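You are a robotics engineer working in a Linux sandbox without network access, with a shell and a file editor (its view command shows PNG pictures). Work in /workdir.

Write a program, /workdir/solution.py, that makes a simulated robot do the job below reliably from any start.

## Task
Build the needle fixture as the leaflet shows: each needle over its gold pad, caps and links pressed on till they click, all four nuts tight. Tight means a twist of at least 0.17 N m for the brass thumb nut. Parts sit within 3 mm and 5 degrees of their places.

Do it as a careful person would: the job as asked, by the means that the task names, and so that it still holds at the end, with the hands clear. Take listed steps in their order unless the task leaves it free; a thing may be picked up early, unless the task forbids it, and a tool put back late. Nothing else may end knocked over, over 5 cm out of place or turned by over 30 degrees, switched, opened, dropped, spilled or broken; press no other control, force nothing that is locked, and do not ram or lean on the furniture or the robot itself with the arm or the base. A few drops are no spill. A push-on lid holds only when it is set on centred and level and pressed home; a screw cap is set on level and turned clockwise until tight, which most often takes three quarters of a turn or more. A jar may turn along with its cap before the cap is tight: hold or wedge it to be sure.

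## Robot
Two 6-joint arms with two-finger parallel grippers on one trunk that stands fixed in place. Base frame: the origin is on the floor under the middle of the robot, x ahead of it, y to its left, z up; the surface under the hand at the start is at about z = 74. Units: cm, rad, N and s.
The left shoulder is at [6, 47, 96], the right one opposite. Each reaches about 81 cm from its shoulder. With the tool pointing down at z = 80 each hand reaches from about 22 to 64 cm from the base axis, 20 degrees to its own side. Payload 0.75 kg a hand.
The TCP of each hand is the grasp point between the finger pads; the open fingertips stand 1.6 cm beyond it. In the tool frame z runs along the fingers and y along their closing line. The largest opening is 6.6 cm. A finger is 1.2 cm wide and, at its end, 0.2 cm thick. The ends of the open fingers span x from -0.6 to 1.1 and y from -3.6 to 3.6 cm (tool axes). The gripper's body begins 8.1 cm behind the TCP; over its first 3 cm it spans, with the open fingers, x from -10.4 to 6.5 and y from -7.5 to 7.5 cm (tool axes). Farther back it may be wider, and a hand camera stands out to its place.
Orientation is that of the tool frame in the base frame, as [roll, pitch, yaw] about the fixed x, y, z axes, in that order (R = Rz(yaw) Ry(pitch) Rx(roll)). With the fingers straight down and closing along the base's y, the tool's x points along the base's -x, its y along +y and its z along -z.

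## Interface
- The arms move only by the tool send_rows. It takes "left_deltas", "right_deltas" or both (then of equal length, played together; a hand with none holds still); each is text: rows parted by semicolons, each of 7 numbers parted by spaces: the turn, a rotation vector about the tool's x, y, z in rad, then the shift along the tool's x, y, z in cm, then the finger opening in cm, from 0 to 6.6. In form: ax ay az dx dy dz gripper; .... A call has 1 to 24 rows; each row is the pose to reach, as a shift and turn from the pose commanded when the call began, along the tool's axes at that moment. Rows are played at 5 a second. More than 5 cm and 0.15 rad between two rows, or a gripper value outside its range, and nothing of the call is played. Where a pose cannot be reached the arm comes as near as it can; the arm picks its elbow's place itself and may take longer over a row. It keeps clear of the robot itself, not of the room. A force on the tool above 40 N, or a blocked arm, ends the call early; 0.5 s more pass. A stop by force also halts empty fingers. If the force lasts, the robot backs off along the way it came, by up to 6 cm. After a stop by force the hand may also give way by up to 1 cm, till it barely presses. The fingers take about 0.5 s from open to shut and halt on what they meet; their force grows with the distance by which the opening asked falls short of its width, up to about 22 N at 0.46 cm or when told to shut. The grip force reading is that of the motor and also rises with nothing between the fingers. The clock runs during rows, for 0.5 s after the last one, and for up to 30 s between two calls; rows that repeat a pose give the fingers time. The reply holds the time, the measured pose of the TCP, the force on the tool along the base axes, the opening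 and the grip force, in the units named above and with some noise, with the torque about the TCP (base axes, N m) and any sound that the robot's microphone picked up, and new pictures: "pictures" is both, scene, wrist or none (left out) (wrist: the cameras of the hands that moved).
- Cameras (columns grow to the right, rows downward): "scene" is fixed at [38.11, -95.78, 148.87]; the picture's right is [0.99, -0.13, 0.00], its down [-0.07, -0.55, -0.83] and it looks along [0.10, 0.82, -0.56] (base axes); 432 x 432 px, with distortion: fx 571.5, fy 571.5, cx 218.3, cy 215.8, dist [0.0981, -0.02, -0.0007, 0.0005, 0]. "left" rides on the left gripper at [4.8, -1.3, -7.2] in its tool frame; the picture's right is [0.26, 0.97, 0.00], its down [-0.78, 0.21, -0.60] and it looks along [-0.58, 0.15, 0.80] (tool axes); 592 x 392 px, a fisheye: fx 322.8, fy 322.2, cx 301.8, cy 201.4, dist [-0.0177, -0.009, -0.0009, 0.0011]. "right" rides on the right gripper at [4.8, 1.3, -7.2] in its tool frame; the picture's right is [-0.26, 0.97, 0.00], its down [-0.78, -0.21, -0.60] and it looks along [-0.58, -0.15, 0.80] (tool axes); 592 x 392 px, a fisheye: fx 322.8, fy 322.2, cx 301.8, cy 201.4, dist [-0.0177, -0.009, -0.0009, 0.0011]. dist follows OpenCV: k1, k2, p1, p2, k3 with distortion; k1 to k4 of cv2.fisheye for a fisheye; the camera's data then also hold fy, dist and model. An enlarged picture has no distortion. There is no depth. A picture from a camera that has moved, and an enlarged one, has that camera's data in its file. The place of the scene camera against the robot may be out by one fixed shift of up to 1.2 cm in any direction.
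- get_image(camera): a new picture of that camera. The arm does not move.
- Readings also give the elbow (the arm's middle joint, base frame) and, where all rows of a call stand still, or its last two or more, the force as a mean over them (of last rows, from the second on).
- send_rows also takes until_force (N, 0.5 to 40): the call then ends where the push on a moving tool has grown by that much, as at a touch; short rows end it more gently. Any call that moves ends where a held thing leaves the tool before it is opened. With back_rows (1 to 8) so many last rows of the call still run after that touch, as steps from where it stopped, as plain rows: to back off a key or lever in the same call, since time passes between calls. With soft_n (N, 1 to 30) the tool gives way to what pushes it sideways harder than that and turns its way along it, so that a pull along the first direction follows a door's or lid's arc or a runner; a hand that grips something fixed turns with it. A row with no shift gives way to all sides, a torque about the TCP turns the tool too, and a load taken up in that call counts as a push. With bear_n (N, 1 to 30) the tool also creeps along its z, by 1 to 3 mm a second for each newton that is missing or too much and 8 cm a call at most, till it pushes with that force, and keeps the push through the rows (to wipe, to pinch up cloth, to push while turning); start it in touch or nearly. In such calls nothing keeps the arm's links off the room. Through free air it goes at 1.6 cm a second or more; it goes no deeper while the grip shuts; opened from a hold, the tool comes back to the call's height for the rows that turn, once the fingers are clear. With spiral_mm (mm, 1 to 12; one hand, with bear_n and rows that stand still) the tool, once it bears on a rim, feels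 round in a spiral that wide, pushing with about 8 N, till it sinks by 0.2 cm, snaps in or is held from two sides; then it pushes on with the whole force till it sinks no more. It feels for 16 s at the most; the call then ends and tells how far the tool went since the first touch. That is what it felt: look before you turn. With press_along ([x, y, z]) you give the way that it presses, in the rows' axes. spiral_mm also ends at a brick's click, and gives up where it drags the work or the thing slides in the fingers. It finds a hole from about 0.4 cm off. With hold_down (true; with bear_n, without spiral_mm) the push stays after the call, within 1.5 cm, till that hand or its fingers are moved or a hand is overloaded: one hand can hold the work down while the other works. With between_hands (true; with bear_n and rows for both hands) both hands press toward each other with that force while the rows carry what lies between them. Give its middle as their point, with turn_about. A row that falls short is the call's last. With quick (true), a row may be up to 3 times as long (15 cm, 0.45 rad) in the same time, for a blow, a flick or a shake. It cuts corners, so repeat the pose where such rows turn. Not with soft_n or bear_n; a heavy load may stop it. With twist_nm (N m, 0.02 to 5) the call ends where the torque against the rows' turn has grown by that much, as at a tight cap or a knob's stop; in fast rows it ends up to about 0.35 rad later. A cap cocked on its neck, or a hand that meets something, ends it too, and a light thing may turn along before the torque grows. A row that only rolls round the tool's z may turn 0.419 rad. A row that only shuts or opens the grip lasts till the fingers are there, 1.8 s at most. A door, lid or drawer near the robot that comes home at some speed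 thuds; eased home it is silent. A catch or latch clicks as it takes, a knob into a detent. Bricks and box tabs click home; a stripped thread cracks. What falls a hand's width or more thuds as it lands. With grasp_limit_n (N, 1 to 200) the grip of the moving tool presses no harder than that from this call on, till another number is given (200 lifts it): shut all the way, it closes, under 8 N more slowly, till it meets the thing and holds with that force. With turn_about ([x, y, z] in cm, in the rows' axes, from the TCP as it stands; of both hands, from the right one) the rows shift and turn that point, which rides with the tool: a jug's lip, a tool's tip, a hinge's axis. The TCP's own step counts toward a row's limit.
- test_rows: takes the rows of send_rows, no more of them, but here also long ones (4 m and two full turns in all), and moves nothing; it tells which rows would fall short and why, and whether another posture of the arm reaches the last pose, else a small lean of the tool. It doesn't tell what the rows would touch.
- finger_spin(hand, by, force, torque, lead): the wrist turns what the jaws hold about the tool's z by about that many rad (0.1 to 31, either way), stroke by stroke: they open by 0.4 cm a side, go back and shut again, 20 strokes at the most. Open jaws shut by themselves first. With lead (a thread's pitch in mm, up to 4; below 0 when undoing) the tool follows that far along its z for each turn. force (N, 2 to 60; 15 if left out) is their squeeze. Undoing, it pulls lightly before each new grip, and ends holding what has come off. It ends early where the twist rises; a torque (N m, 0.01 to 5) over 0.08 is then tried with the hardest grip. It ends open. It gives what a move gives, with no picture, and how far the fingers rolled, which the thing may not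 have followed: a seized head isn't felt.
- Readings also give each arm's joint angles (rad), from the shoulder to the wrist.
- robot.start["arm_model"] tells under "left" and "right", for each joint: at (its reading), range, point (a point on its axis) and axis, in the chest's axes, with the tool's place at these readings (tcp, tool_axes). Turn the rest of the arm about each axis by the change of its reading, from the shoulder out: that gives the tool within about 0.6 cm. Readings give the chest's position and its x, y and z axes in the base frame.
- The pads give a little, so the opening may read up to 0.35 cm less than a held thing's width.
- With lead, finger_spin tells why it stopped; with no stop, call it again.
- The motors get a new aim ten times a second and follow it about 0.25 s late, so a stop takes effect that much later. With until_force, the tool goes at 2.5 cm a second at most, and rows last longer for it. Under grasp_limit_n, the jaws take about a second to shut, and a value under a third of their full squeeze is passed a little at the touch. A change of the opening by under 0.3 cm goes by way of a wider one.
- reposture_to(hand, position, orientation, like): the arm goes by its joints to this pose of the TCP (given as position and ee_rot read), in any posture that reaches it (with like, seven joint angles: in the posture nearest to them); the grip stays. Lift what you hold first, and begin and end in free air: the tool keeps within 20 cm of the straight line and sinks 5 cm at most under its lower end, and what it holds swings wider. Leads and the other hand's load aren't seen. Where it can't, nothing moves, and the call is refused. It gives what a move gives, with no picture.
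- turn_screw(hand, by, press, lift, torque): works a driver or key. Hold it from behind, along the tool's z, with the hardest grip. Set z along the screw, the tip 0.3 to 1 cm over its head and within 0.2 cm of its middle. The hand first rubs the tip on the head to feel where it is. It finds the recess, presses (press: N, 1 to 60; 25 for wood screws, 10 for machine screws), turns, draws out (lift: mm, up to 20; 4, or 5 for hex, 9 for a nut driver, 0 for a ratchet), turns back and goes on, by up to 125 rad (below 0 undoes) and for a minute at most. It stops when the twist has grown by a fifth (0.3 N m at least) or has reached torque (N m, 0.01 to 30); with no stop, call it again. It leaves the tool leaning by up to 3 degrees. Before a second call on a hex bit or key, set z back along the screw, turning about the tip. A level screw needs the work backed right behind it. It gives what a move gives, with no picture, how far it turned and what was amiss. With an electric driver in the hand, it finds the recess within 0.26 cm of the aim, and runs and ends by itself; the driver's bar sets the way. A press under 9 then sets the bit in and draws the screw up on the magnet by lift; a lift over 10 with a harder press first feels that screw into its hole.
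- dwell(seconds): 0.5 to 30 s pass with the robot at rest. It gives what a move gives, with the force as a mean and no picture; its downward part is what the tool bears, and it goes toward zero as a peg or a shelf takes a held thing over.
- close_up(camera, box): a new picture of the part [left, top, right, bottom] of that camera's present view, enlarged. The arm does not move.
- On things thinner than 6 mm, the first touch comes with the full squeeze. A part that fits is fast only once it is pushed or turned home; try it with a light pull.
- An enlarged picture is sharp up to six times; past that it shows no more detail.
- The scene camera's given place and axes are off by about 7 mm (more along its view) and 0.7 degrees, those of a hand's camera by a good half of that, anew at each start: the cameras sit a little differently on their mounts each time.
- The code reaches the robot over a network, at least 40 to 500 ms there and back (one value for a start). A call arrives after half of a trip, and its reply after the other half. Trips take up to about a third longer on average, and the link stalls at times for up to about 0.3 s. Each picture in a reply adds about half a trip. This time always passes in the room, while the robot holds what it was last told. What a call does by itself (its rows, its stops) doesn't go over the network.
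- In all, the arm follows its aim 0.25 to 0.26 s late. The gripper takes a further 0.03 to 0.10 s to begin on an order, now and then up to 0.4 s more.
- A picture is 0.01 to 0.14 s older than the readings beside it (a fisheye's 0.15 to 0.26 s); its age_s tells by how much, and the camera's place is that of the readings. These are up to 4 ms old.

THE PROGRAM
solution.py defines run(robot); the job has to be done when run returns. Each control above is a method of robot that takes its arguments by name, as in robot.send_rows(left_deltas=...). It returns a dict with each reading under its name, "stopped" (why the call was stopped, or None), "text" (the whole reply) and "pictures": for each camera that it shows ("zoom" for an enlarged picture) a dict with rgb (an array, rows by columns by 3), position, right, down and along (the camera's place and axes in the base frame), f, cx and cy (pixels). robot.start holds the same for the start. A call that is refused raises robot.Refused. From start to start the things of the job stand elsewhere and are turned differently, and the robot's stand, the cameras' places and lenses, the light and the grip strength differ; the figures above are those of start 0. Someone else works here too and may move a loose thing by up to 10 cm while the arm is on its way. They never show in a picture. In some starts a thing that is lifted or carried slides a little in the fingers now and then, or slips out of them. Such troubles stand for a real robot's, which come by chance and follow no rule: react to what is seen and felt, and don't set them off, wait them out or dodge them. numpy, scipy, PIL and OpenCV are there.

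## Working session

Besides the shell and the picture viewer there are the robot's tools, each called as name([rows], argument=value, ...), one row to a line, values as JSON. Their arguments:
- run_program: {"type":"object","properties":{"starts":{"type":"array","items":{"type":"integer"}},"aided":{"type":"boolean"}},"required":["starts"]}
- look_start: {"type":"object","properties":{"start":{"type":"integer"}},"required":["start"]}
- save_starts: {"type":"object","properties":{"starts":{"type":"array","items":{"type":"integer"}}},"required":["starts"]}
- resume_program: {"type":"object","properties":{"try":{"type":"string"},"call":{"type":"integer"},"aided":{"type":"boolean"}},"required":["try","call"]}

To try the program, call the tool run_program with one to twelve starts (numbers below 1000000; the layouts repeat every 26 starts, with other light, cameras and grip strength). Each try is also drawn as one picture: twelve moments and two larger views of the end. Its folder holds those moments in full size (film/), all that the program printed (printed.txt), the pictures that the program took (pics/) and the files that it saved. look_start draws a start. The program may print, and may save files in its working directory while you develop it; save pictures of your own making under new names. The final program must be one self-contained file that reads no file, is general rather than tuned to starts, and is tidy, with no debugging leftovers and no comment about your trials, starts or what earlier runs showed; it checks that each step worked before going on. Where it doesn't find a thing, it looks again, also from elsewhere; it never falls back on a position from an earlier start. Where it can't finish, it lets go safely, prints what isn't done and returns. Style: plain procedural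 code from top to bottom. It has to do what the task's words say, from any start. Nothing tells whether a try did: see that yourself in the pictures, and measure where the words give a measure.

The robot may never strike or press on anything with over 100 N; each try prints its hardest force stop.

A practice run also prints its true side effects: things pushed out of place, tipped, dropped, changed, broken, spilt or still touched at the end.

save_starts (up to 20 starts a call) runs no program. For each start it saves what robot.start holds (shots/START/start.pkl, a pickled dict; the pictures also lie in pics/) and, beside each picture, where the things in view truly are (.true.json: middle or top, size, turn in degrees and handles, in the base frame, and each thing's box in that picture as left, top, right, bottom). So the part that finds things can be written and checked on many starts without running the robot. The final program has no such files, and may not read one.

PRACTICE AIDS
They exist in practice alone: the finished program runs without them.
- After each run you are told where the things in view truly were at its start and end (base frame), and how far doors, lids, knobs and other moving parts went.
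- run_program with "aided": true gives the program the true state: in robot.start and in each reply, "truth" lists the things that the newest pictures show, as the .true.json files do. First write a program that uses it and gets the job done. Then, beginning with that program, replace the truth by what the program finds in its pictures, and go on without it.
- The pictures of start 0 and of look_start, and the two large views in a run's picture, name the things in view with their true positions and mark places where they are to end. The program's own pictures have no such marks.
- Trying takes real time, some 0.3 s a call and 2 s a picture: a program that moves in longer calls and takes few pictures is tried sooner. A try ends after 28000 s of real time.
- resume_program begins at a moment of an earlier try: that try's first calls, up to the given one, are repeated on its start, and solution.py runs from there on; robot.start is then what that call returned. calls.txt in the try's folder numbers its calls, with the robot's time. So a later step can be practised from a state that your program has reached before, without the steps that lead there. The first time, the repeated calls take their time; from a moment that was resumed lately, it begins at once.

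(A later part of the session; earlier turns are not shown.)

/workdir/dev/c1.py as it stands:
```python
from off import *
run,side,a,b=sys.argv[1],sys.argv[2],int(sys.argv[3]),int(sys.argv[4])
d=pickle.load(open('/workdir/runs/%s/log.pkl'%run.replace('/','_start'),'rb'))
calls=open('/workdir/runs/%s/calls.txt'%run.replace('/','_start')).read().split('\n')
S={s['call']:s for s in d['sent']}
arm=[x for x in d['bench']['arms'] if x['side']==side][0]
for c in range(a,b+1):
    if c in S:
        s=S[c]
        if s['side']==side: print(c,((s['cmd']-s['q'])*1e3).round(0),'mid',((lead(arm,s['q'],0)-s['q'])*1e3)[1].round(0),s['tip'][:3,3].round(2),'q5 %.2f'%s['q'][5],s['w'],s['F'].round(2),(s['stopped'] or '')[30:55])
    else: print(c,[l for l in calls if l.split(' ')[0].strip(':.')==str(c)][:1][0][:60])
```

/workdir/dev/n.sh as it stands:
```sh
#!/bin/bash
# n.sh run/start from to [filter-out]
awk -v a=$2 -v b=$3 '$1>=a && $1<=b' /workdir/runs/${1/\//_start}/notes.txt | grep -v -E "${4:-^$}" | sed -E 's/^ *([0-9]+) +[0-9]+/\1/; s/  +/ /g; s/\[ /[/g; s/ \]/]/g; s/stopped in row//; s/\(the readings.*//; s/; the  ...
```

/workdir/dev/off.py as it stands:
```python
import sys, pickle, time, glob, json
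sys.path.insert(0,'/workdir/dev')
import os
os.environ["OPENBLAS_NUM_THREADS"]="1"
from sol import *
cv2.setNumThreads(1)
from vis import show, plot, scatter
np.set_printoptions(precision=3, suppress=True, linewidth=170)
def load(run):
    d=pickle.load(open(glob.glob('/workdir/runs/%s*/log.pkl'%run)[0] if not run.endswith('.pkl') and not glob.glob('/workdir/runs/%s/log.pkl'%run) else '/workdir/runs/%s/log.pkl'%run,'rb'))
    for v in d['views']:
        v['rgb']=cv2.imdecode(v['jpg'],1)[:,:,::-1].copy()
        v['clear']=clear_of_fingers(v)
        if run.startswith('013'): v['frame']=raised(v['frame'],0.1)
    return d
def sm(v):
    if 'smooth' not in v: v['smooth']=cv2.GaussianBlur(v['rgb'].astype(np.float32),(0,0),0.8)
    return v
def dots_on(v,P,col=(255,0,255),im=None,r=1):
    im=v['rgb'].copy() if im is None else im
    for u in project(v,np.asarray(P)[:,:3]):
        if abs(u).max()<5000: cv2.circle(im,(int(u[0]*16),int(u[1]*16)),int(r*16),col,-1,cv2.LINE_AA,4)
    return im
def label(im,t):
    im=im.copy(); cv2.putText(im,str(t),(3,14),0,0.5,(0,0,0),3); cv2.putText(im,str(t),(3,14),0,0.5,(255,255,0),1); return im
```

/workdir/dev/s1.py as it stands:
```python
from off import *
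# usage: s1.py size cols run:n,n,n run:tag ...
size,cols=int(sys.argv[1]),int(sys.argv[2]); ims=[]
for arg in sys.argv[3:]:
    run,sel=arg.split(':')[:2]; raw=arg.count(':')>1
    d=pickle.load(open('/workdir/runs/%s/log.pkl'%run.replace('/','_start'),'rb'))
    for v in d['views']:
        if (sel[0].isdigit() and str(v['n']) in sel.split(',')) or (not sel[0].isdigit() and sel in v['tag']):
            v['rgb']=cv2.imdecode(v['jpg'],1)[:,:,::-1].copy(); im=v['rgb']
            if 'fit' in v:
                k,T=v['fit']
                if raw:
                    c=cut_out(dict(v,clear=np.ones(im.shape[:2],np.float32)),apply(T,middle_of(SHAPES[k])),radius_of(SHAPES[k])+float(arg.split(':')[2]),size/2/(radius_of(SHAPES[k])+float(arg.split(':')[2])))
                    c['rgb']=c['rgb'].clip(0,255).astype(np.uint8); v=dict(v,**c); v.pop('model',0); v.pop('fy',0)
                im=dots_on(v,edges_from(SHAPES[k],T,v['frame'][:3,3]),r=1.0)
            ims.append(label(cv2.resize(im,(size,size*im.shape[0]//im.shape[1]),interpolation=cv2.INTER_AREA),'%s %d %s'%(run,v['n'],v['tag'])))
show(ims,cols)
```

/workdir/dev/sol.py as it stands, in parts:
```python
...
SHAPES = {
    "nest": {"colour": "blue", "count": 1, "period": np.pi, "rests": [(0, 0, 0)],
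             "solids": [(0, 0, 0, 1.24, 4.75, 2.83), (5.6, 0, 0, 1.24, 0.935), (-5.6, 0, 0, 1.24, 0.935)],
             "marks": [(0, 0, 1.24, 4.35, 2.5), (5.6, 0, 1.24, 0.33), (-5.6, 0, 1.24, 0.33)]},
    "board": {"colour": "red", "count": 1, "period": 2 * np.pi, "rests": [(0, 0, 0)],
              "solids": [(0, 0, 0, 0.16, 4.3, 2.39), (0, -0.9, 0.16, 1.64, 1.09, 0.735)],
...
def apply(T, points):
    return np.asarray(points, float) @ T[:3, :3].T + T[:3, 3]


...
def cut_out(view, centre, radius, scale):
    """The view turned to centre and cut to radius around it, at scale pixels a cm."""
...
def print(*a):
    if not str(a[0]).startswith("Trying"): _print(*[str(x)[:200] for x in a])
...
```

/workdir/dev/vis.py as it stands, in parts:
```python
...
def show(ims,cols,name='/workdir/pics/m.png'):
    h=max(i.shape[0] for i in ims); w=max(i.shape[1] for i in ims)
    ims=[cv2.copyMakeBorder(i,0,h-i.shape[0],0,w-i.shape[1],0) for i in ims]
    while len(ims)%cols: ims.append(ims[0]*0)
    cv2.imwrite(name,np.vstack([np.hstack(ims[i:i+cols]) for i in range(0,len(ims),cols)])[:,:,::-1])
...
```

```bash
cd /workdir/dev; cat > s4.py <<'EOF'
from off import *
# s4.py size cols half run:n,n ... : crops round the needle of the arm fitted in (or after) that view
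size,cols,half=int(sys.argv[1]),int(sys.argv[2]),float(sys.argv[3]); ims=[]
for arg in sys.argv[4:]:
    run,sel=arg.split(':')
    d=pickle.load(open('/workdir/runs/%s/log.pkl'%run.replace('/','_start'),'rb'))
    for n in map(int,sel.split(',')):
        v=d['views'][n]; v['rgb']=cv2.imdecode(v['jpg'],1)[:,:,::-1].copy()
        k,T=next(w['fit'] for w in d['views'][n:] if 'fit' in w)
        c=cut_out(dict(v,clear=np.ones(v['rgb'].shape[:2],np.float32)),apply(T,[SHAPES[k]['solids'][2][0],0,0.44]),half,size/2/half)
        ims.append(label(c['rgb'].clip(0,255).astype(np.uint8),'%s %d %s'%(run,n,k)))
show(ims,cols)
EOF
python3 s4.py 400 4 2.0 020/9:133,136,137,138,141,152,123,144
```

```text
(no output)
```

View /workdir/pics/m.png

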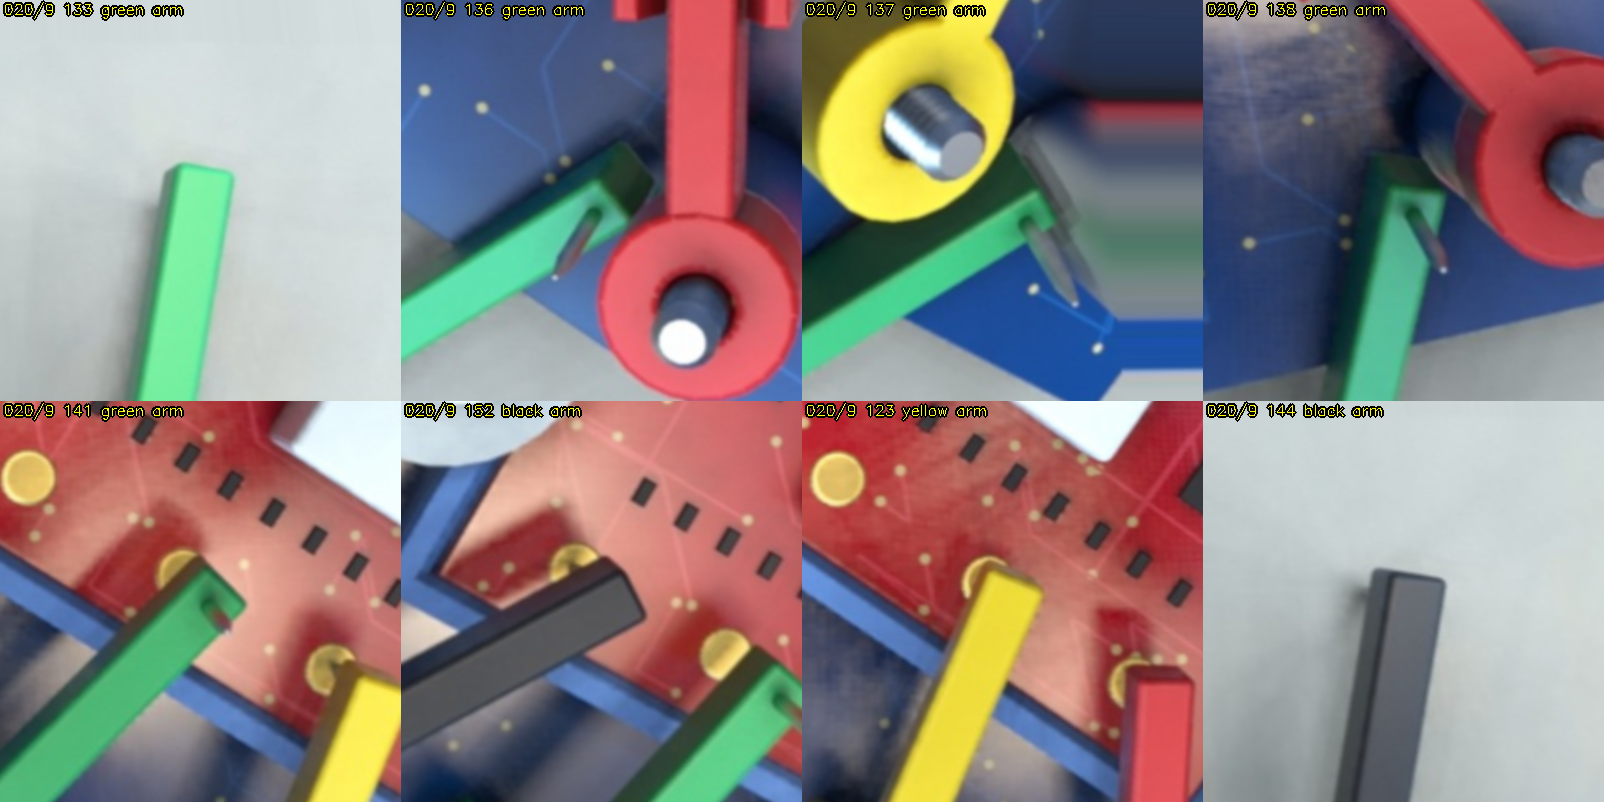

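```bash
cd /workdir; W=170 dev/n.sh 020/13 84 112 "settle|dots"; W=170 dev/n.sh 020/13 484 600 "settle|dots"; cd dev; python3 c1.py 020/13 left 505 520
```

```text
86 inspect black arm 0.75 -> 0.83 [72.4 34.8 74.5] lean 8
86 stock nest:0.70 board:0.89 cap:0.75 cap:0.70 pillar:0.88 pillar:0.86 pillar:0.85 pillar:0.83 nut:0.82 nut:0.82 nut:0.81 nut:0.74 red_link:0.67 black_link:0.59 red_arm:
86 direct nest 3.8
86 relay cost 4.9
86 take yellow arm left [41.5 18.1 75.2] lean 8 w 1.79 cost 0.0
89 seen #39 0.86 [-0.05 -0.08 0.01] [-0.3 0.1 -0.1]
92 at grip [-0.02 -0. 0.09]
93 shut 1.69 of 1.79
94 put yellow arm [38.6 3.4 74.1] lean 9 cost 4.8
95 TROUBLE  9 (left hand): the held thing left the tool
96 direct nest 3.8
96 take nest left [41.6 13. 74.6] lean 9 w 5.66 cost 0.0
100 seen #40 0.84 [-0.03 -0.04 0.] [0. -0. -0.]
103 at grip [-0.06 -0.08 -0.01]
104 shut 5.62 of 5.66
107 in hand #41 [0.76 0.72 0.71 0.67] w 5.62 [-0.01 0.04 0.02 -0. 0.2 0.]
111 in hand #42 [0.79 0.73 0.72 0.7] w 5.62 [-0.02 0.04 0.02 -0. 0.2 0.]
111 off [0.04 -0.05 2.27]
112 sink to 1.60 [-0.02 0. 1.41] w 5.62 F [0. -1. 1.] Mz -0.02 
487 check #105 0.75 [-0.01 0.02 0.] [0. 0. 0.1] truth [2.21 5.24 2.2]
487 FITTED red arm
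487 search yellow arm 2
495 inspect yellow arm 0.63 -> 0.21 [34.2 3.9 74.7] lean 21
499 inspect yellow arm 0.64 -> 0.65 [33.5 2.9 74.7] lean 91
499 direct yellow arm inf
499 relay cost 13.8
499 take yellow arm left [33.5 2.9 74.7] lean 24 w 0.99 cost 6.1
501 seen #112 0.61 [0.03 -0.03 -0.01] [0. 0.1 -0.]
504 at grip [0.03 0.06 0.29]
505 shut 0.85 of 0.99
506 put yellow arm [38.6 6.9 74.3] lean 19 cost 3.9
509 in hand #113 [0.59 0.64 0.64 0.6] w 0.79 [0.12 0.12 0.45 10.3 0.1 -0.]
510 down [-0.76 -0.08 -1.59]
510 TROUBLE something lies where the yellow arm was to go
510 put yellow arm [48.4 3.1 74.3] lean 19 cost 4.6
512 in hand #114 [0.58 0.56 0.48 0.44] w 0.79 [0.1 0.02 0.45 18.5 0.1 -0.]
513 TROUBLE  9 (left hand): the force on the tool passed its limit at 40 N 
513 put yellow arm [51.8 -0.3 74.3] lean 19 cost 5.0
517 in hand #115 [0.5 0.51 0.56 0.51] w 0.79 [0.1 0.07 1.1 21.7 0.1 -0.]
518 TROUBLE  7 (left hand): the force on the tool passed its limit at 40 N 
518 put yellow arm [48.9 -0.2 74.3] lean 19 cost 4.9
519 heard: thud
519 TROUBLE  5 (left hand): the held thing left the tool
520 search yellow arm 2
540 inspect yellow arm 0.64 -> 0.46 [53.3 -12.2 75.3] lean 35
544 inspect yellow arm 0.59 -> 0.43 [57.3 -13.3 76.7] lean 28
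548 inspect yellow arm 0.57 -> 0.44 [55.4 -12. 75.9] lean 36
552 inspect yellow arm 0.52 -> 0.18 [51.2 -14.1 77.8] lean 68
556 inspect yellow arm 0.48 -> 0.61 [53.8 -12.9 74.5] lean 88
556 direct yellow arm inf
556 relay cost 62.6
556 take yellow arm right [53.8 -12.9 74.5] lean 12 w 0.84 cost 5.0
558 seen #128 0.65 [0.02 0.02 0.03] [0. -0.1 -0.1]
561 at grip [0.04 -0.04 -0.04]
562 shut 0.85 of 0.84
563 put yellow arm [48.9 -4.9 74.9] lean 90 cost 56.6
565 in hand #129 [0.71 0.69 0.67 0.67] w 0.85 [0.03 -0.02 -0.05 0. -0.1 -0.]
566 down [0.03 -0.03 -0.01]
573 lies 0.62 lean 89
573 direct yellow arm inf
573 relay cost 12.8
573 take yellow arm left [52. -4. 74.6] lean 33 w 1.02 cost 6.4
579 seen #132 0.83 [-0.06 -0.06 0.07] [-0.3 0.2 0.8]
582 at grip [-0.31 -0.28 0.31]
583 shut 0.00 of 1.02
585 TROUBLE the fingers didn't get hold of the yellow arm
585 direct yellow arm inf
585 relay cost 11.8
585 take yellow arm left [51.9 -4. 74.6] lean 33 w 1.02 cost 6.4
588 seen #133 0.81 [0.31 -0.7 -0.01] [-0.4 0.2 0.8]
591 at grip [0.11 0.41 0.23]
592 shut 0.00 of 1.02
594 TROUBLE the fingers didn't get hold of the yellow arm
594 search yellow arm 2
505 [ -1.  -6. -11.  -6.   0.  13.] mid -19.0 [34.5   3.42 74.8 ] q5 1.01 0.85 [-1.8   3.3   5.7   0.05  0.05 -0.06] 
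506 [ -0. -24.  -6.  -2.  -0.   3.] mid -19.0 [34.51  3.36 77.44] q5 1.03 0.79 [ 0.7  -1.6  -3.2  -0.18 -0.18 -0.03] 
507 [ 1. -7.  0.  5.  1.  9.] mid -19.0 [39.38  6.04 83.86] q5 2.33 0.79 [-0.3  -0.2   3.1   0.1  -0.2   0.07] 
508 [  1. -11. -11.   2.   2.   3.] mid -19.0 [40.68  6.31 77.98] q5 2.26 0.79 [-1.4   2.9   1.2  -0.06  0.11 -0.23] 
509 509 1031.5 s close_up
510 [  9.  22. -16.   1.  -4. -86.] mid -19.0 [41.36  6.59 76.61] q5 2.07 0.79 [-15.7   12.9   27.3    2.93   0.17   1.16] 
511 [ -1. -11. -15.  10.   3.  -3.] mid -22.0 [50.27  2.82 77.87] q5 2.45 0.79 [-4.6   3.4   1.6   0.08 -0.02  0.01] 
512 512 1038.5 s close_up
513 [  10.   41.  -13.   11.   -2. -130.] mid -22.0 [51.59  2.84 78.09] q5 2.43 0.79 [ 0.8  -1.1   0.2   0.2   0.03  0.04] the force on the tool pas
514 [-0. -7. -4. -1.  3. 10.] mid -22.0 [51.89  2.71 85.48] q5 2.51 0.79 [ 5.1  -2.4  -2.9   0.05 -0.07  0.2 ] 
515 515 1044.1 s reposture_to
516 [ -2. -14. -10.   8.   1.  -1.] mid -24.0 [53.71 -0.39 78.11] q5 2.38 0.79 [-10.5    4.9    3.8    0.15  -0.08   0.16] 
517 517 1046.4 s close_up
518 [   0.   44.  -11.    4.   -0. -110.] mid -24.0 [54.77 -0.11 78.91] q5 2.40 0.79 [-3.    0.8   3.5   0.51  0.07  0.08] the force on the tool pas
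519 [ -0. -22.   8.   2.  -3.  12.] mid -24.0 [55.09 -0.33 85.19] q5 2.46 0.0 [-8.6   4.5   3.7   0.2  -0.09  0.12] the held thing left the t
520 [ 0. -1.  1. -1. -1.  0.] mid -24.0 [55.09 -0.34 85.21] q5 2.46 0.0 [-8.3   4.2   3.3   0.18 -0.07  0.12] 
```

```bash
cd /workdir; tail -qn1 runs/020_start*/printed.txt; W=170 dev/n.sh 020/13 594 745 "settle|dots|direct|relay" | head -50;  W=170 dev/n.sh 020/3 535 745 "settle|dots" | awk 'NR<75 || NR>95'
```

```text
troubles 1 cpu 197 wall 3090 MB 179
troubles 20 cpu 313 wall 4896 MB 185
troubles 5 cpu 164 wall 1226 MB 262
troubles 13 cpu 274 wall 2197 MB 189
troubles 18 cpu 293 wall 2589 MB 190
troubles 9 cpu 219 wall 2309 MB 220
troubles 6 cpu 228 wall 3742 MB 218
troubles 6 cpu 224 wall 3430 MB 183
594 TROUBLE the fingers didn't get hold of the yellow arm
594 search yellow arm 2
605 inspect yellow arm 0.55 -> 0.43 [57.8 -15.6 76.5] lean 32
609 inspect yellow arm 0.54 -> 0.16 [51.2 -17.6 77.9] lean 3
613 inspect yellow arm 0.61 -> 0.66 [52.6 -5.6 74.6] lean 89
613 take yellow arm left [52.6 -5.6 74.6] lean 44 w 1.00 cost 6.5
619 seen #142 0.82 [-0.08 -0.08 0.07] [-0.3 0.1 0.2]
622 at grip [-0.15 -0.58 0.29]
623 shut 0.00 of 1.00
625 TROUBLE the fingers didn't get hold of the yellow arm
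625 take yellow arm left [52.5 -5.7 74.6] lean 45 w 1.00 cost 6.5
628 seen #143 0.82 [0.36 -0.69 -0.01] [-0.3 -0.1 0.3]
631 at grip [0.09 0.5 0.33]
632 shut 0.00 of 1.00
634 TROUBLE the fingers didn't get hold of the yellow arm
634 search yellow arm 2
645 inspect yellow arm 0.56 -> 0.40 [57.8 -16. 76.2] lean 36
649 inspect yellow arm 0.54 -> 0.04 [53.4 -16.5 77.] lean 128
653 inspect yellow arm 0.64 -> 0.69 [53.4 -7.1 74.6] lean 90
653 take yellow arm left [53.4 -7.1 74.6] lean 45 w 1.00 cost 6.5
659 seen #152 0.81 [-0.03 -0.03 0.02] [-0.3 -0.2 -0.]
662 at grip [-0.07 -0.49 0.22]
663 shut 0.02 of 1.00
665 TROUBLE the fingers didn't get hold of the yellow arm
665 take yellow arm left [53.4 -7.2 74.6] lean 45 w 1.00 cost 6.5
668 seen #153 0.81 [0.48 -0.76 0.] [-0.3 -0. 4.9]
671 at grip [-0.11 0.55 0.29]
672 shut 0.00 of 1.00
674 TROUBLE the fingers didn't get hold of the yellow arm
674 search yellow arm 2
685 inspect yellow arm 0.63 -> 0.62 [57.8 -11.4 74.6] lean 90
685 take yellow arm right [57.8 -11.4 74.6] lean 22 w 0.84 cost 5.0
688 seen #158 0.72 [-0.05 -0. 0.01] [0.2 -0. 0.2]
691 at grip [-0.18 0.11 0.27]
692 shut 0.78 of 0.84
693 put yellow arm [50.3 -6.7 74.9] lean 90 cost 56.9
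697 in hand #159 [0.67 0.64 0.63 0.63] w 0.78 [-0.14 0.02 0.32 0. -0.3 0.]
698 down [-0.16 -0.14 -0.16]
705 lies 0.72 lean 91
705 take yellow arm left [51.6 -3.6 74.7] lean 38 w 1.02 cost 6.4
710 seen #162 0.82 [0. -0.07 0.] [0. -0.1 -0.2]
713 at grip [-0.09 0.32 0.3]
714 shut 0.00 of 1.02
716 TROUBLE the fingers didn't get hold of the yellow arm
716 take yellow arm left [51.6 -3.6 74.7] lean 35 w 1.02 cost 6.4
719 seen #163 0.85 [0.83 -0.19 -0.04] [0.2 -0.3 1.8]
722 at grip [0.38 -0.03 0.51]
723 TROUBLE the fingers didn't get hold of the yellow arm
723 search yellow arm 2
740 inspect yellow arm 0.54 -> 0.36 [53.1 -18.1 75.5] lean 34
535 check #115 0.79 [-0.04 -0.04 0.] [0. 0. 0.2] truth [2.29 1.8 2.2]
535 FITTED yellow arm
535 direct green arm inf
535 relay cost 2.3
535 take green arm left [47.6 10.5 75.6] lean 9 w 1.79 cost 0.8
540 seen #116 0.76 [0.01 -0.02 -0.04] [0.1 0.4 0.1]
543 at grip [-0. -0.07 -0.]
544 shut 1.57 of 1.79
545 put green arm [38.6 1.8 74.1] lean 9 cost 1.2
546 TROUBLE  16 (left hand): the held thing left the tool
547 search green arm 2
563 inspect green arm 0.78 -> 0.64 [34.1 4.1 73.9] lean 4
563 direct green arm inf
563 relay cost 6.0
563 take black arm left [34.5 0.8 74.6] lean 1 w 0.57 cost 5.0
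565 seen #121 -0.02 [-0.42 2.62 0.02] [0.1 -0. 8.6]
565 TROUBLE the black arm isn't where it was
565 direct green arm 0.9
565 take green arm right [34.1 4.1 73.9] lean 9 w 1.79 cost 0.0
570 seen #122 0.75 [-0.03 -0.06 -0.02] [-0. 0.3 0.4]
573 at grip [-0.07 -0.25 0.09]
574 shut 1.73 of 1.79
577 in hand #123 [0.85 0.79 0.78 0.71] w 1.73 [0.16 0. 0.1 0.6 -0.5 -3.6]
581 in hand #124 [0.81 0.74 0.72 0.7] w 1.73 [0.15 -0. 0.1 0.6 -0.5 -3.7]
581 off [0.03 -0.11 1.91]
582 sink to 1.00 [0.02 0.07 1.] w 1.73 F [-3. -2. 0.] Mz -0.01 
583 sink to 0.30 [-0.02 0.05 0.28] w 1.73 F [-7. -4. 0.] Mz -0.10 
584 sink to -0.05 [0.02 0.09 0.01] w 1.73 F [-4. -3. 2.] Mz -0.07 
588 check #125 0.81 [-0.09 -0.06 0.] [0. 0. 0.2] truth [2.36 -1.71 3.4]
588 FITTED green arm
588 search black arm 2
599 inspect black arm 0.59 -> 0.70 [32.3 1.1 74.6] lean 90
599 direct black arm inf
599 relay cost 61.1
599 take black arm right [32.3 1.1 74.6] lean 5 w 0.84 cost 5.0
604 seen #130 0.66 [-0.06 0.1 -0.02] [-0.2 -0.3 -0.1]
607 at grip [-0.06 0.04 -0.07]
608 shut 0.83 of 0.84
609 put black arm [39.2 1.5 74.9] lean 90 cost 56.3
611 in hand #131 [0.64 0.58 0.57 0.55] w 0.83 [0.05 0.01 0. 0. 0.1 0.]
612 down [-0.09 0.03 -0.01]
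618 lies 0.63 lean 89
618 direct black arm inf
618 relay cost 10.3
618 take black arm left [37. -1.5 74.7] lean 22 w 0.99 cost 6.1
623 seen #134 0.59 [-0.04 -0.12 -0.] [-0. 0. 0.1]
626 at grip [-0.08 0.21 0.15]
627 shut 0.79 of 0.99
628 put black arm [37.8 2.8 74.3] lean 19 cost 3.9
631 in hand #135 [0.69 0.68 0.64 0.42] w 0.79 [-0.14 0.06 0.16 14.1 -0.2 0.]
632 TROUBLE  8 (left hand): the force on the tool passed its limit at 42 N 
632 put black arm [38.6 3.7 74.3] lean 19 cost 3.9
636 in hand #136 [0.43 0.43 0.27 0.15] w 0.79 [-0.16 0.05 0.17 18.6 -0.2 0.]
637 TROUBLE  5 (left hand): the force on the tool passed its limit at 40 N 
637 put black arm [38.4 3.8 74.3] lean 19 cost 3.9
641 in hand #137 [0.55 0.52 0.51 0.46] w 0.79 [-0.14 0.06 0.17 17.9 -0.2 0.]
642 TROUBLE  7 (left hand): the force on the tool passed its limit at 40 N 
642 put black arm [38.2 3.6 74.3] lean 19 cost 3.9
646 in hand #138 [0.58 0.58 0.59 0.49] w 0.79 [-0.16 0.05 0.07 16.1 -0.2 0.]
647 TROUBLE  11 (left hand): the force on the tool passed its limit at 40 N 
647 put black arm [38.1 2.8 74.3] lean 19 cost 4.0
651 in hand #139 [0.58 0.31 0.36 0.32] w 0.79 [-0.18 0.04 0.07 19.6 -0.2 0.]
652 TROUBLE  6 (left hand): the force on the tool passed its limit at 40 N 
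652 put black arm [39.6 2.1 74.3] lean 19 cost 3.9
656 in hand #140 [0.57 0.53 0.52 0.56] w 0.79 [-0.14 0.03 0.07 16.1 -0.2 0.]
657 TROUBLE  8 (left hand): the force on the tool passed its limit at 40 N 
657 put black arm [43.5 0.6 74.3] lean 19 cost 4.0
661 in hand #141 [0.74 0.5 0.5 0.47] w 0.79 [-0.07 0.04 0.07 16.9 -0.2 0.]
662 TROUBLE  8 (left hand): the force on the tool passed its limit at 40 N 
662 put black arm [38.9 4.1 74.3] lean 19 cost 4.0
666 in hand #142 [0.59 0.53 0.51 0.44] w 0.79 [-0.16 0.04 0.07 16.8 -0.2 0.]
667 TROUBLE  7 (left hand): the force on the tool passed its limit at 40 N 
667 put black arm [39.4 2. 74.3] lean 19 cost 4.3
671 in hand #143 [0.61 0.56 0.53 0.48] w 0.79 [-0.15 0.05 0.07 17.2 -0.2 0.]
726 relay cost 11.1
726 take black arm left [40.9 2.8 74.6] lean 35 w 1.02 cost 6.4
729 seen #157 0.76 [0.02 -0.08 -0.03] [-0. -0.1 -0.1]
732 at grip [0.02 -0.18 0.56]
733 TROUBLE the fingers didn't get hold of the black arm
733 direct black arm inf
733 relay cost 11.5
733 take black arm left [40.9 2.8 74.6] lean 35 w 1.02 cost 6.4
736 seen #158 0.70 [0.05 0.08 -0.] [0. -0. -0.1]
739 at grip [-0.05 0.09 0.51]
740 TROUBLE the fingers didn't get hold of the black arm
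740 search black arm 2
```

```bash
cd /workdir/dev; python3 s1.py 400 4 020/13:112,113,114,115,128,129,130,131,132,133,136,137
```

```text
(no output)
```

View /workdir/pics/m.png

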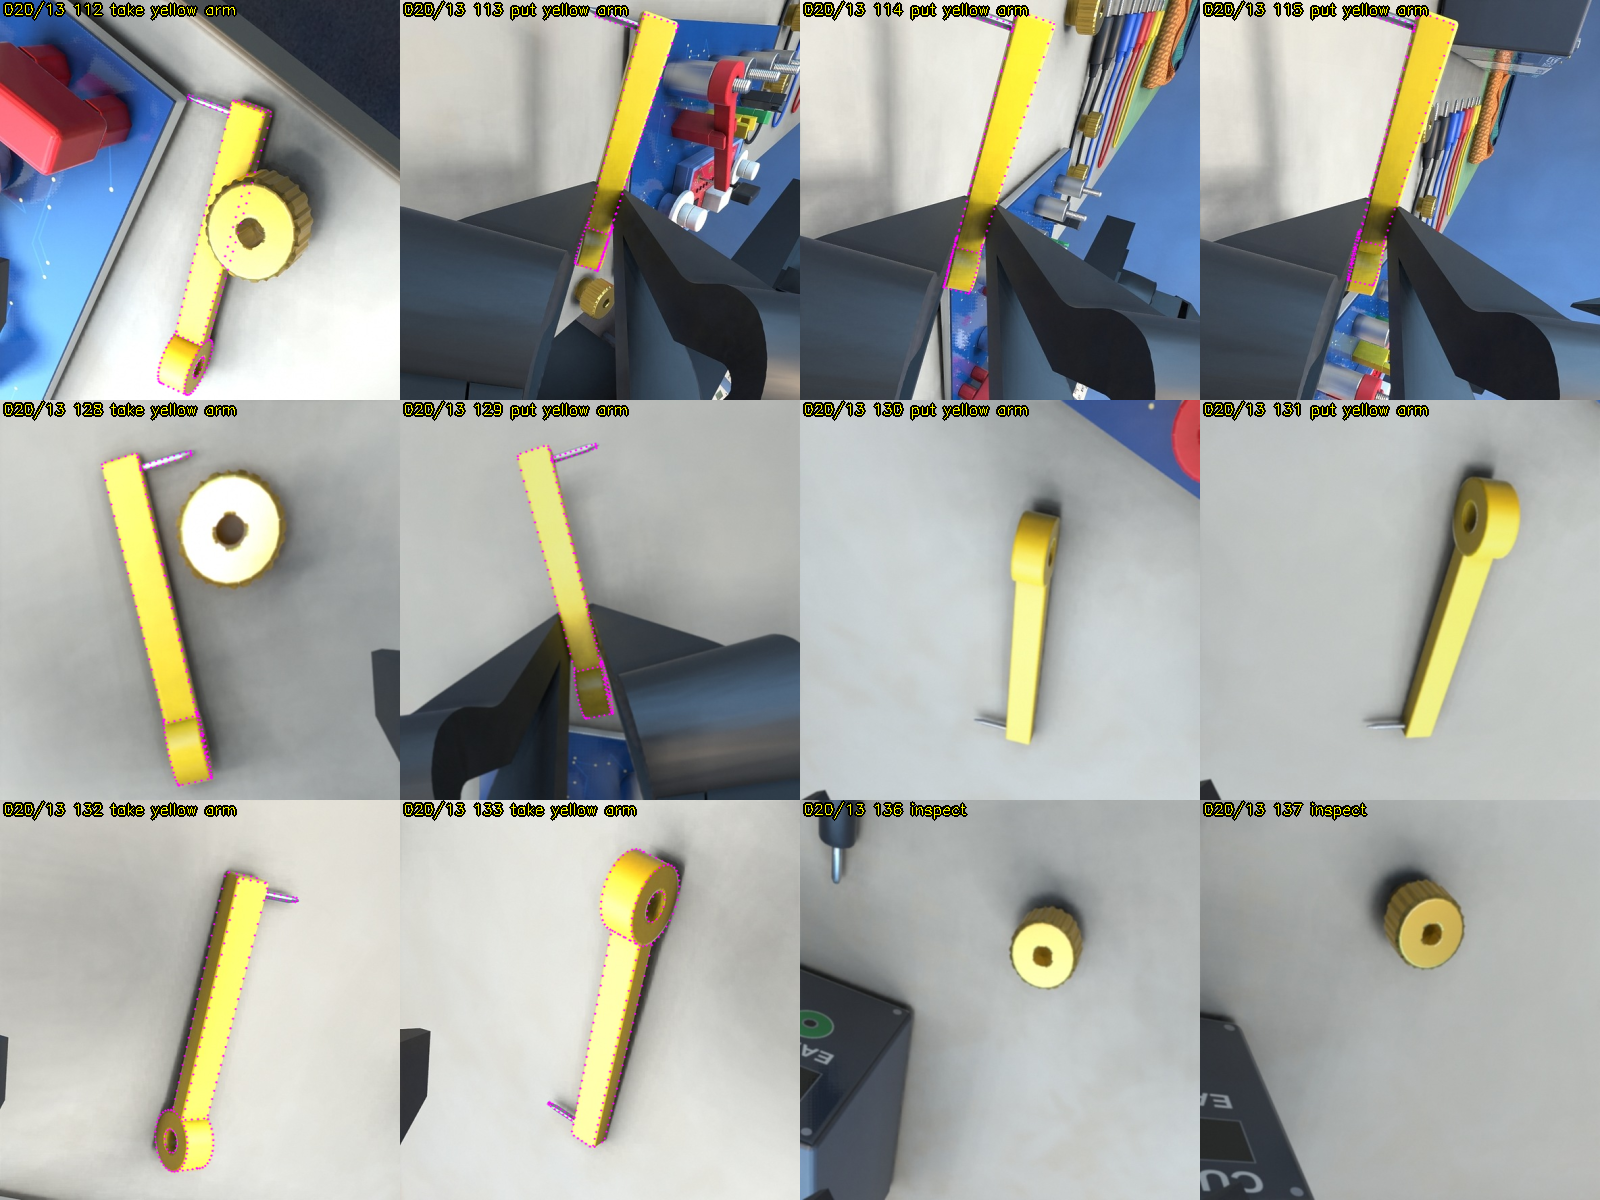

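```bash
cd /workdir; W=190 dev/n.sh 020/1 164 380 "settle|dots|in hand|at grip|seen|shut|down" | head -70; cd dev; python3 c1.py 020/1 right 238 250
```

```text
164 check #54 0.90 [0.09 0.02 -0.] [-0. 0. 0.1] truth [-2.9 -0.1 1.8]
164 FITTED board
164 drag plan 45.6 right 23 [38.9 4.4] -44 ['cap', 'pillar', 'nut', 'nut', 'black arm']
164 relay cost 2.1
164 take black arm left [34.5 8.9 74.6] lean 9 w 1.79 cost 0.0
172 put black arm [62.8 34. 74.1] lean 9 cost 2.0
178 drag plan 44.6 right 23 [38.9 4.4] -44 ['cap', 'pillar', 'nut', 'nut']
178 relay cost 1.6
178 take cap left [36.1 0.2 74.8] lean 0 w 1.57 cost 0.0
185 put cap [39.2 32.2 74.] lean 0 cost 2.3
190 drag plan 43.6 right 23 [38.9 4.4] -44 ['pillar', 'nut', 'nut']
190 relay cost 10.4
190 take nut right [56. -7.6 74.9] lean 26 w 2.38 cost 5.0
201 put nut [32.5 13.8 74.] lean 0 cost 4.1
207 drag plan 42.6 right 23 [38.9 4.4] -44 ['pillar', 'nut']
207 relay cost 2.6
207 take nut left [34.6 -5.7 74.9] lean 0 w 2.38 cost 0.0
217 put nut [37.2 19. 74.] lean 0 cost 1.6
222 drag plan 41.6 right 23 [38.9 4.4] -44 ['pillar']
222 relay cost 3.8
222 take pillar right [46.1 -7.9 75.2] lean 0 w 1.58 cost 0.0
233 put pillar [32.5 -9.2 74.] lean 0 cost 3.7
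238 drag plan 40.6 right 23 [38.9 4.4] -44 []
246 TROUBLE  24 (right hand): the held thing left the tool
254 drag plan 9.0 right 22 [39.4 -10.9] 3 ['pillar', 'pillar']
254 relay cost 1.2
254 take pillar right [40.1 -17.9 75.2] lean 0 w 1.58 cost 0.0
264 put pillar [52.5 -19. 74.] lean 0 cost 1.2
270 drag plan 8.0 right 22 [39.4 -10.9] 3 ['pillar']
270 relay cost 1.9
270 take pillar right [32.5 -9.2 75.2] lean 0 w 1.58 cost 0.0
277 put pillar [39.5 -25.5 74.] lean 0 cost 2.1
282 drag plan 7.0 right 22 [39.4 -10.9] 3 []
290 TROUBLE  12 (right hand): the held thing left the tool
298 drag plan 6.3 right 18 [39. -10.9] 1 []
309 TROUBLE  9 (right hand): the held thing left the tool
317 drag plan 7.0 right 16 [38.3 -11.] -1 []
328 TROUBLE  10 (right hand): the held thing left the tool
333 drag plan 4.5 right 13 [39. -10.7] 0 []
341 TROUBLE  11 (right hand): the held thing left the tool
346 drag plan 5.1 right 10 [38.8 -10.5] -0 []
354 TROUBLE  13 (right hand): the held thing left the tool
359 drag plan 5.7 right 7 [38.4 -10.7] -1 []
365 dragged [-0.49 -1.12 -0.35] w 1.05 F [7. 11. -4.] Mz 0.02 
366 dragged [0.07 -0.05 -0.39] w 1.05 F [6. 12. -5.] Mz 0.09 
378 base at [38.9 -9.8] 1 out -0.3
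378 direct cap 0.7
378 take cap left [39.4 32.3 74.8] lean 9 w 1.57 cost 0.0
238 [ -1. -24. -14.   3.   2.  -5.] mid -18.0 [32.58 -9.11 77.97] q5 0.27 3.17 [ 0.7   1.2  -3.9   0.11 -0.08 -0.01] 
239 [  1. -16.  -2.   2.  -7.  -0.] mid -23.0 [48.46 -2.97 83.1 ] q5 0.02 6.57 [-4.4  -4.1   0.5   0.23 -0.11  0.  ] 
240 240 538.0 s close_up
241 [ -0. -14.  -5.   3.  -8.  -2.] mid -24.0 [49.77 -1.57 77.39] q5 0.02 2.65 [-9.3  -8.9   1.5   0.15 -0.1  -0.06] 
242 [ -1. -17.   5.  -1. -12.  -1.] mid -24.0 [50.14 -1.03 75.79] q5 0.02 2.65 [-6.6  -8.    2.8   0.1  -0.02  0.01] 
243 [ -0. -18.  -0.   1.  -9.  -4.] mid -24.0 [50.11 -1.14 75.58] q5 0.02 1.02 [-2.6  -4.4   1.4   0.03  0.11 -0.03] 
244 [ 36. -47.  13.  -9.  -8.  33.] mid -22.0 [37.39  0.67 75.5 ] q5 0.30 0.0 [-0.5  -1.5   1.5  -0.21  0.1   0.  ] : the held thing left the
245 [-2.  1. -0. -0.  2.  0.] mid -22.0 [37.32  0.79 75.54] q5 0.30 2.63 [-3.4  -4.1   0.4  -0.01 -0.02  0.02] 
246 [ -3. -15.   4.   7.   6.  -7.] mid -22.0 [36.9   0.84 79.54] q5 0.31 2.63 [ 4.7   7.4  -1.5  -0.2   0.08 -0.01] 
247 [ -4.  -7. -11.   1.   7.  -3.] mid -22.0 [36.88  1.27 85.32] q5 0.30 2.63 [-0.6  -1.7  -3.6   0.21 -0.06 -0.04] 
248 248 556.1 s reposture_to
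249 [ -5. -11.  -6.   2.   6.  -6.] mid -9.0 [ 28.15 -37.85  98.  ] q5 0.00 2.63 [ 5.3   3.3   0.4   0.02 -0.21 -0.01] 
```

```bash
cd /workdir; W=190 dev/n.sh 020/12 60 135 "settle|dots" | head -60;  W=190 dev/n.sh 020/12 262 420 "settle|dots" | head -70; W=190 dev/n.sh 020/5 343 375 "settle|dots"
```

```text
67 inspect nest 0.59 -> 0.70 [42.9 -8.3 74.6] lean 0
74 inspect black link 0.55 -> 0.65 [33.2 13.6 75.5] lean 0
78 inspect red arm 0.83 -> 0.89 [62. 6.4 74.7] lean 5
85 inspect yellow arm 0.81 -> 0.83 [33.7 -10. 74.6] lean 10
92 inspect green arm 0.73 -> 0.67 [62.8 14.4 74.5] lean 10
96 inspect black arm 0.63 -> 0.72 [52.4 6.3 75.9] lean 1
96 stock nest:0.70 board:0.91 cap:0.75 cap:0.73 pillar:0.86 pillar:0.84 pillar:0.82 pillar:0.80 nut:0.84 nut:0.81 nut:0.80 nut:0.75 red_link:0.66 black_link:0.65 red_arm:0.89 yellow_arm:0.83
96 direct nest 3.0
96 take nest right [42.9 -8.3 74.6] lean 9 w 5.66 cost 0.0
101 seen #41 0.79 [0.02 0.01 0.01] [0. -0. -0.]
104 at grip [-0.03 0.06 -0.01]
105 shut 5.62 of 5.66
108 in hand #42 [0.2 0.12 0.11 0.22] w 5.62 [1.26 -0.02 0.48 0. -12.2 0.]
108 TROUBLE the nest sits askew in the fingers
108 put nest [42.8 -11.2 74.] lean 0 cost 3.1
111 in hand #43 [0.14 0.13 0.11 0.1] w 5.62 [0.53 -0.12 0.14 0. 0. 0.]
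112 down [-0.1 -0.01 -0.01]
114 direct nest 2.8
114 take nest right [42.8 -11.2 74.6] lean 9 w 5.66 cost 1.4
116 seen #44 0.16 [0.14 1.1 0.] [0. 0. -2.]
116 TROUBLE the nest isn't where it was
116 search nest 2
120 direct nest 2.8
120 take nest right [43.2 -8.2 74.6] lean 9 w 5.66 cost 1.4
122 seen #47 0.84 [0.07 -0.02 0.01] [0. -0. -0.]
125 at grip [0.06 0.01 0.01]
126 shut 5.63 of 5.66
130 in hand #48 [0.75 0.7 0.69 0.67] w 5.63 [0.09 0.02 -0.02 0. -0. 0.]
262 press 8 [-0.07 -0.07 0.12] w 1.48 F [4. 3. 10.] Mz -0.06 
263 heard: snap
263 press 14 [0. -0.06 0.] w 1.48 F [2. 1. 18.] Mz -0.02 
266 FITTED cap
266 direct red link inf
266 relay cost 16.5
266 take red link left [39.3 10.2 74.5] lean 38 w 2.98 cost 6.0
271 seen #74 0.74 [0.01 0.04 0.] [0. 0. 1.9]
274 at grip [-0.41 0.45 0.45]
275 TROUBLE the fingers didn't get hold of the red link
275 direct red link inf
275 relay cost 21.2
275 take red link left [39.3 10.2 74.5] lean 38 w 2.98 cost 6.8
277 seen #75 0.75 [0.04 -0.02 0.] [0. 0. 0.2]
280 at grip [-0.38 0.45 0.46]
281 TROUBLE the fingers didn't get hold of the red link
281 search red link 2
286 direct red link inf
286 relay cost 16.9
286 take red link left [39.4 10.2 74.5] lean 47 w 2.98 cost 6.0
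288 seen #78 0.72 [-0.06 0.06 -0.02] [-0. 0. 0.6]
291 at grip [0.4 -0.26 0.23]
292 shut 2.88 of 2.98
293 put red link [32.8 -2.2 74.] lean 0 cost 2.5
296 in hand #79 [0.69 0.86 0.85 0.81] w 2.88 [0.35 0.03 0.76 0. 0.7 -0.]
297 down [-0.03 -0.13 0.08]
299 direct red link 0.6
299 take red link right [32.8 -2.1 75.5] lean 0 w 1.08 cost 0.0
304 seen #80 0.72 [0.17 0.19 -0.] [-0. 0. -0.]
307 at grip [-0.1 -0.02 0.03]
308 shut 1.00 of 1.08
311 in hand #81 [0.52 0.62 0.61 0.63] w 0.99 [-0.1 -0. 0.28 0. -2.3 0.]
315 in hand #82 [0.7 0.66 0.65 0.63] w 0.99 [-0.1 -0. 0.28 0. -2.3 0.]
315 off [-0.03 0.13 1.58]
319 in hand #83 [0.69 0.64 0.63 0.61] w 0.99 [-0.1 -0. 0.28 0. -2.3 0.]
319 off [0.02 -0.01 1.47]
320 sink to 0.55 [0.06 0.1 0.8] w 0.99 F [-2. -0. 4.] Mz -0.04 
321 press 8 [0.05 0.02 0.46] w 0.99 F [-3. -4. 7.] Mz 0.05 
322 press 14 [0.03 -0. 0.02] w 0.99 F [6. 6. 13.] Mz 0.02 
323 heard: snap
323 press 19 [0.06 0.01 -0.07] w 0.99 F [5. 5. 23.] Mz -0.05 
326 FITTED red link
326 direct black link inf
326 relay cost 0.9
326 take black link left [33.2 13.6 75.5] lean 0 w 1.08 cost 0.0
331 seen #84 0.38 [-0.64 -0.6 -0.] [-0. 0. 3.1]
331 TROUBLE the black link isn't where it was
331 search black link 2
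335 search black link 4
343 search black link 13
376 inspect black link 0.58 -> 0.12 [53.1 -42.3 75.5] lean 0
376 search black link 13
408 STOPPED Traceback (most recent call last):
349 seen #82 0.45 [0.03 -0.01 -0.] [0. -0. 0.6]
349 TROUBLE the black link isn't where it was
349 search black link 2
354 direct black link inf
354 relay cost 0.8
354 take black link left [32.3 22.9 75.5] lean 0 w 1.08 cost 0.0
356 seen #85 0.73 [-0.06 -0.01 -0.] [0. 0. 0.4]
359 at grip [0.18 0.11 0.06]
360 shut 0.97 of 1.08
361 put black link [32.8 3.5 74.] lean 0 cost 0.4
363 in hand #86 [0.67 0.75 0.74 0.7] w 0.97 [0.04 0.05 0.29 0. 0.1 0.]
364 down [-0.07 0.04 0.06]
366 direct black link 0.1
366 take black link right [32.8 3.5 75.5] lean 0 w 1.08 cost 0.0
371 seen #87 0.72 [-0.06 -0.18 -0.] [-0. -0. -0.2]
374 at grip [-0.1 0.06 -0.03]
375 shut 1.01 of 1.08
```

```bash
cd /workdir/dev; python3 s1.py 400 4 020/12:41,42,43,44,74,78,79,84,85,86 020/5:82,85; python3 - <<'EOF'
from off import *
d=pickle.load(open('/workdir/runs/020_start12/log.pkl','rb'))
for t in d['truth']: print(t['name'],t['centre'],t['yaw'],t['tilt'])
EOF
```

```text
fixture base [55.5, -11.5, 76.5] -90.0 0
board nest [42.7, -8.4, 74.6] -83.0 0
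red test board [37.2, -22.8, 74.8] -9.0 0
steel pillar [40.0, -34.7, 75.2] 140.0 0
red needle arm [61.6, 6.3, 74.7] 92.0 5
steel pillar [45.2, -19.7, 75.2] -163.0 0
yellow needle arm [33.5, -10.0, 74.5] -53.0 10
steel pillar [64.5, -30.3, 75.2] -123.0 0
green needle arm [62.7, 14.2, 74.5] -70.0 10
steel pillar [44.0, -37.1, 75.2] 14.0 0
black needle arm [52.2, 6.3, 75.9] 0.0 0
white retaining cap [33.6, -31.3, 74.8] -25.0 0
white retaining cap [35.0, -16.1, 74.8] -90.0 0
brass thumb nut [54.0, -32.9, 75.0] 17.0 0
brass thumb nut [51.9, -27.2, 75.0] 18.0 0
brass thumb nut [45.1, -25.9, 75.0] 145.0 0
```

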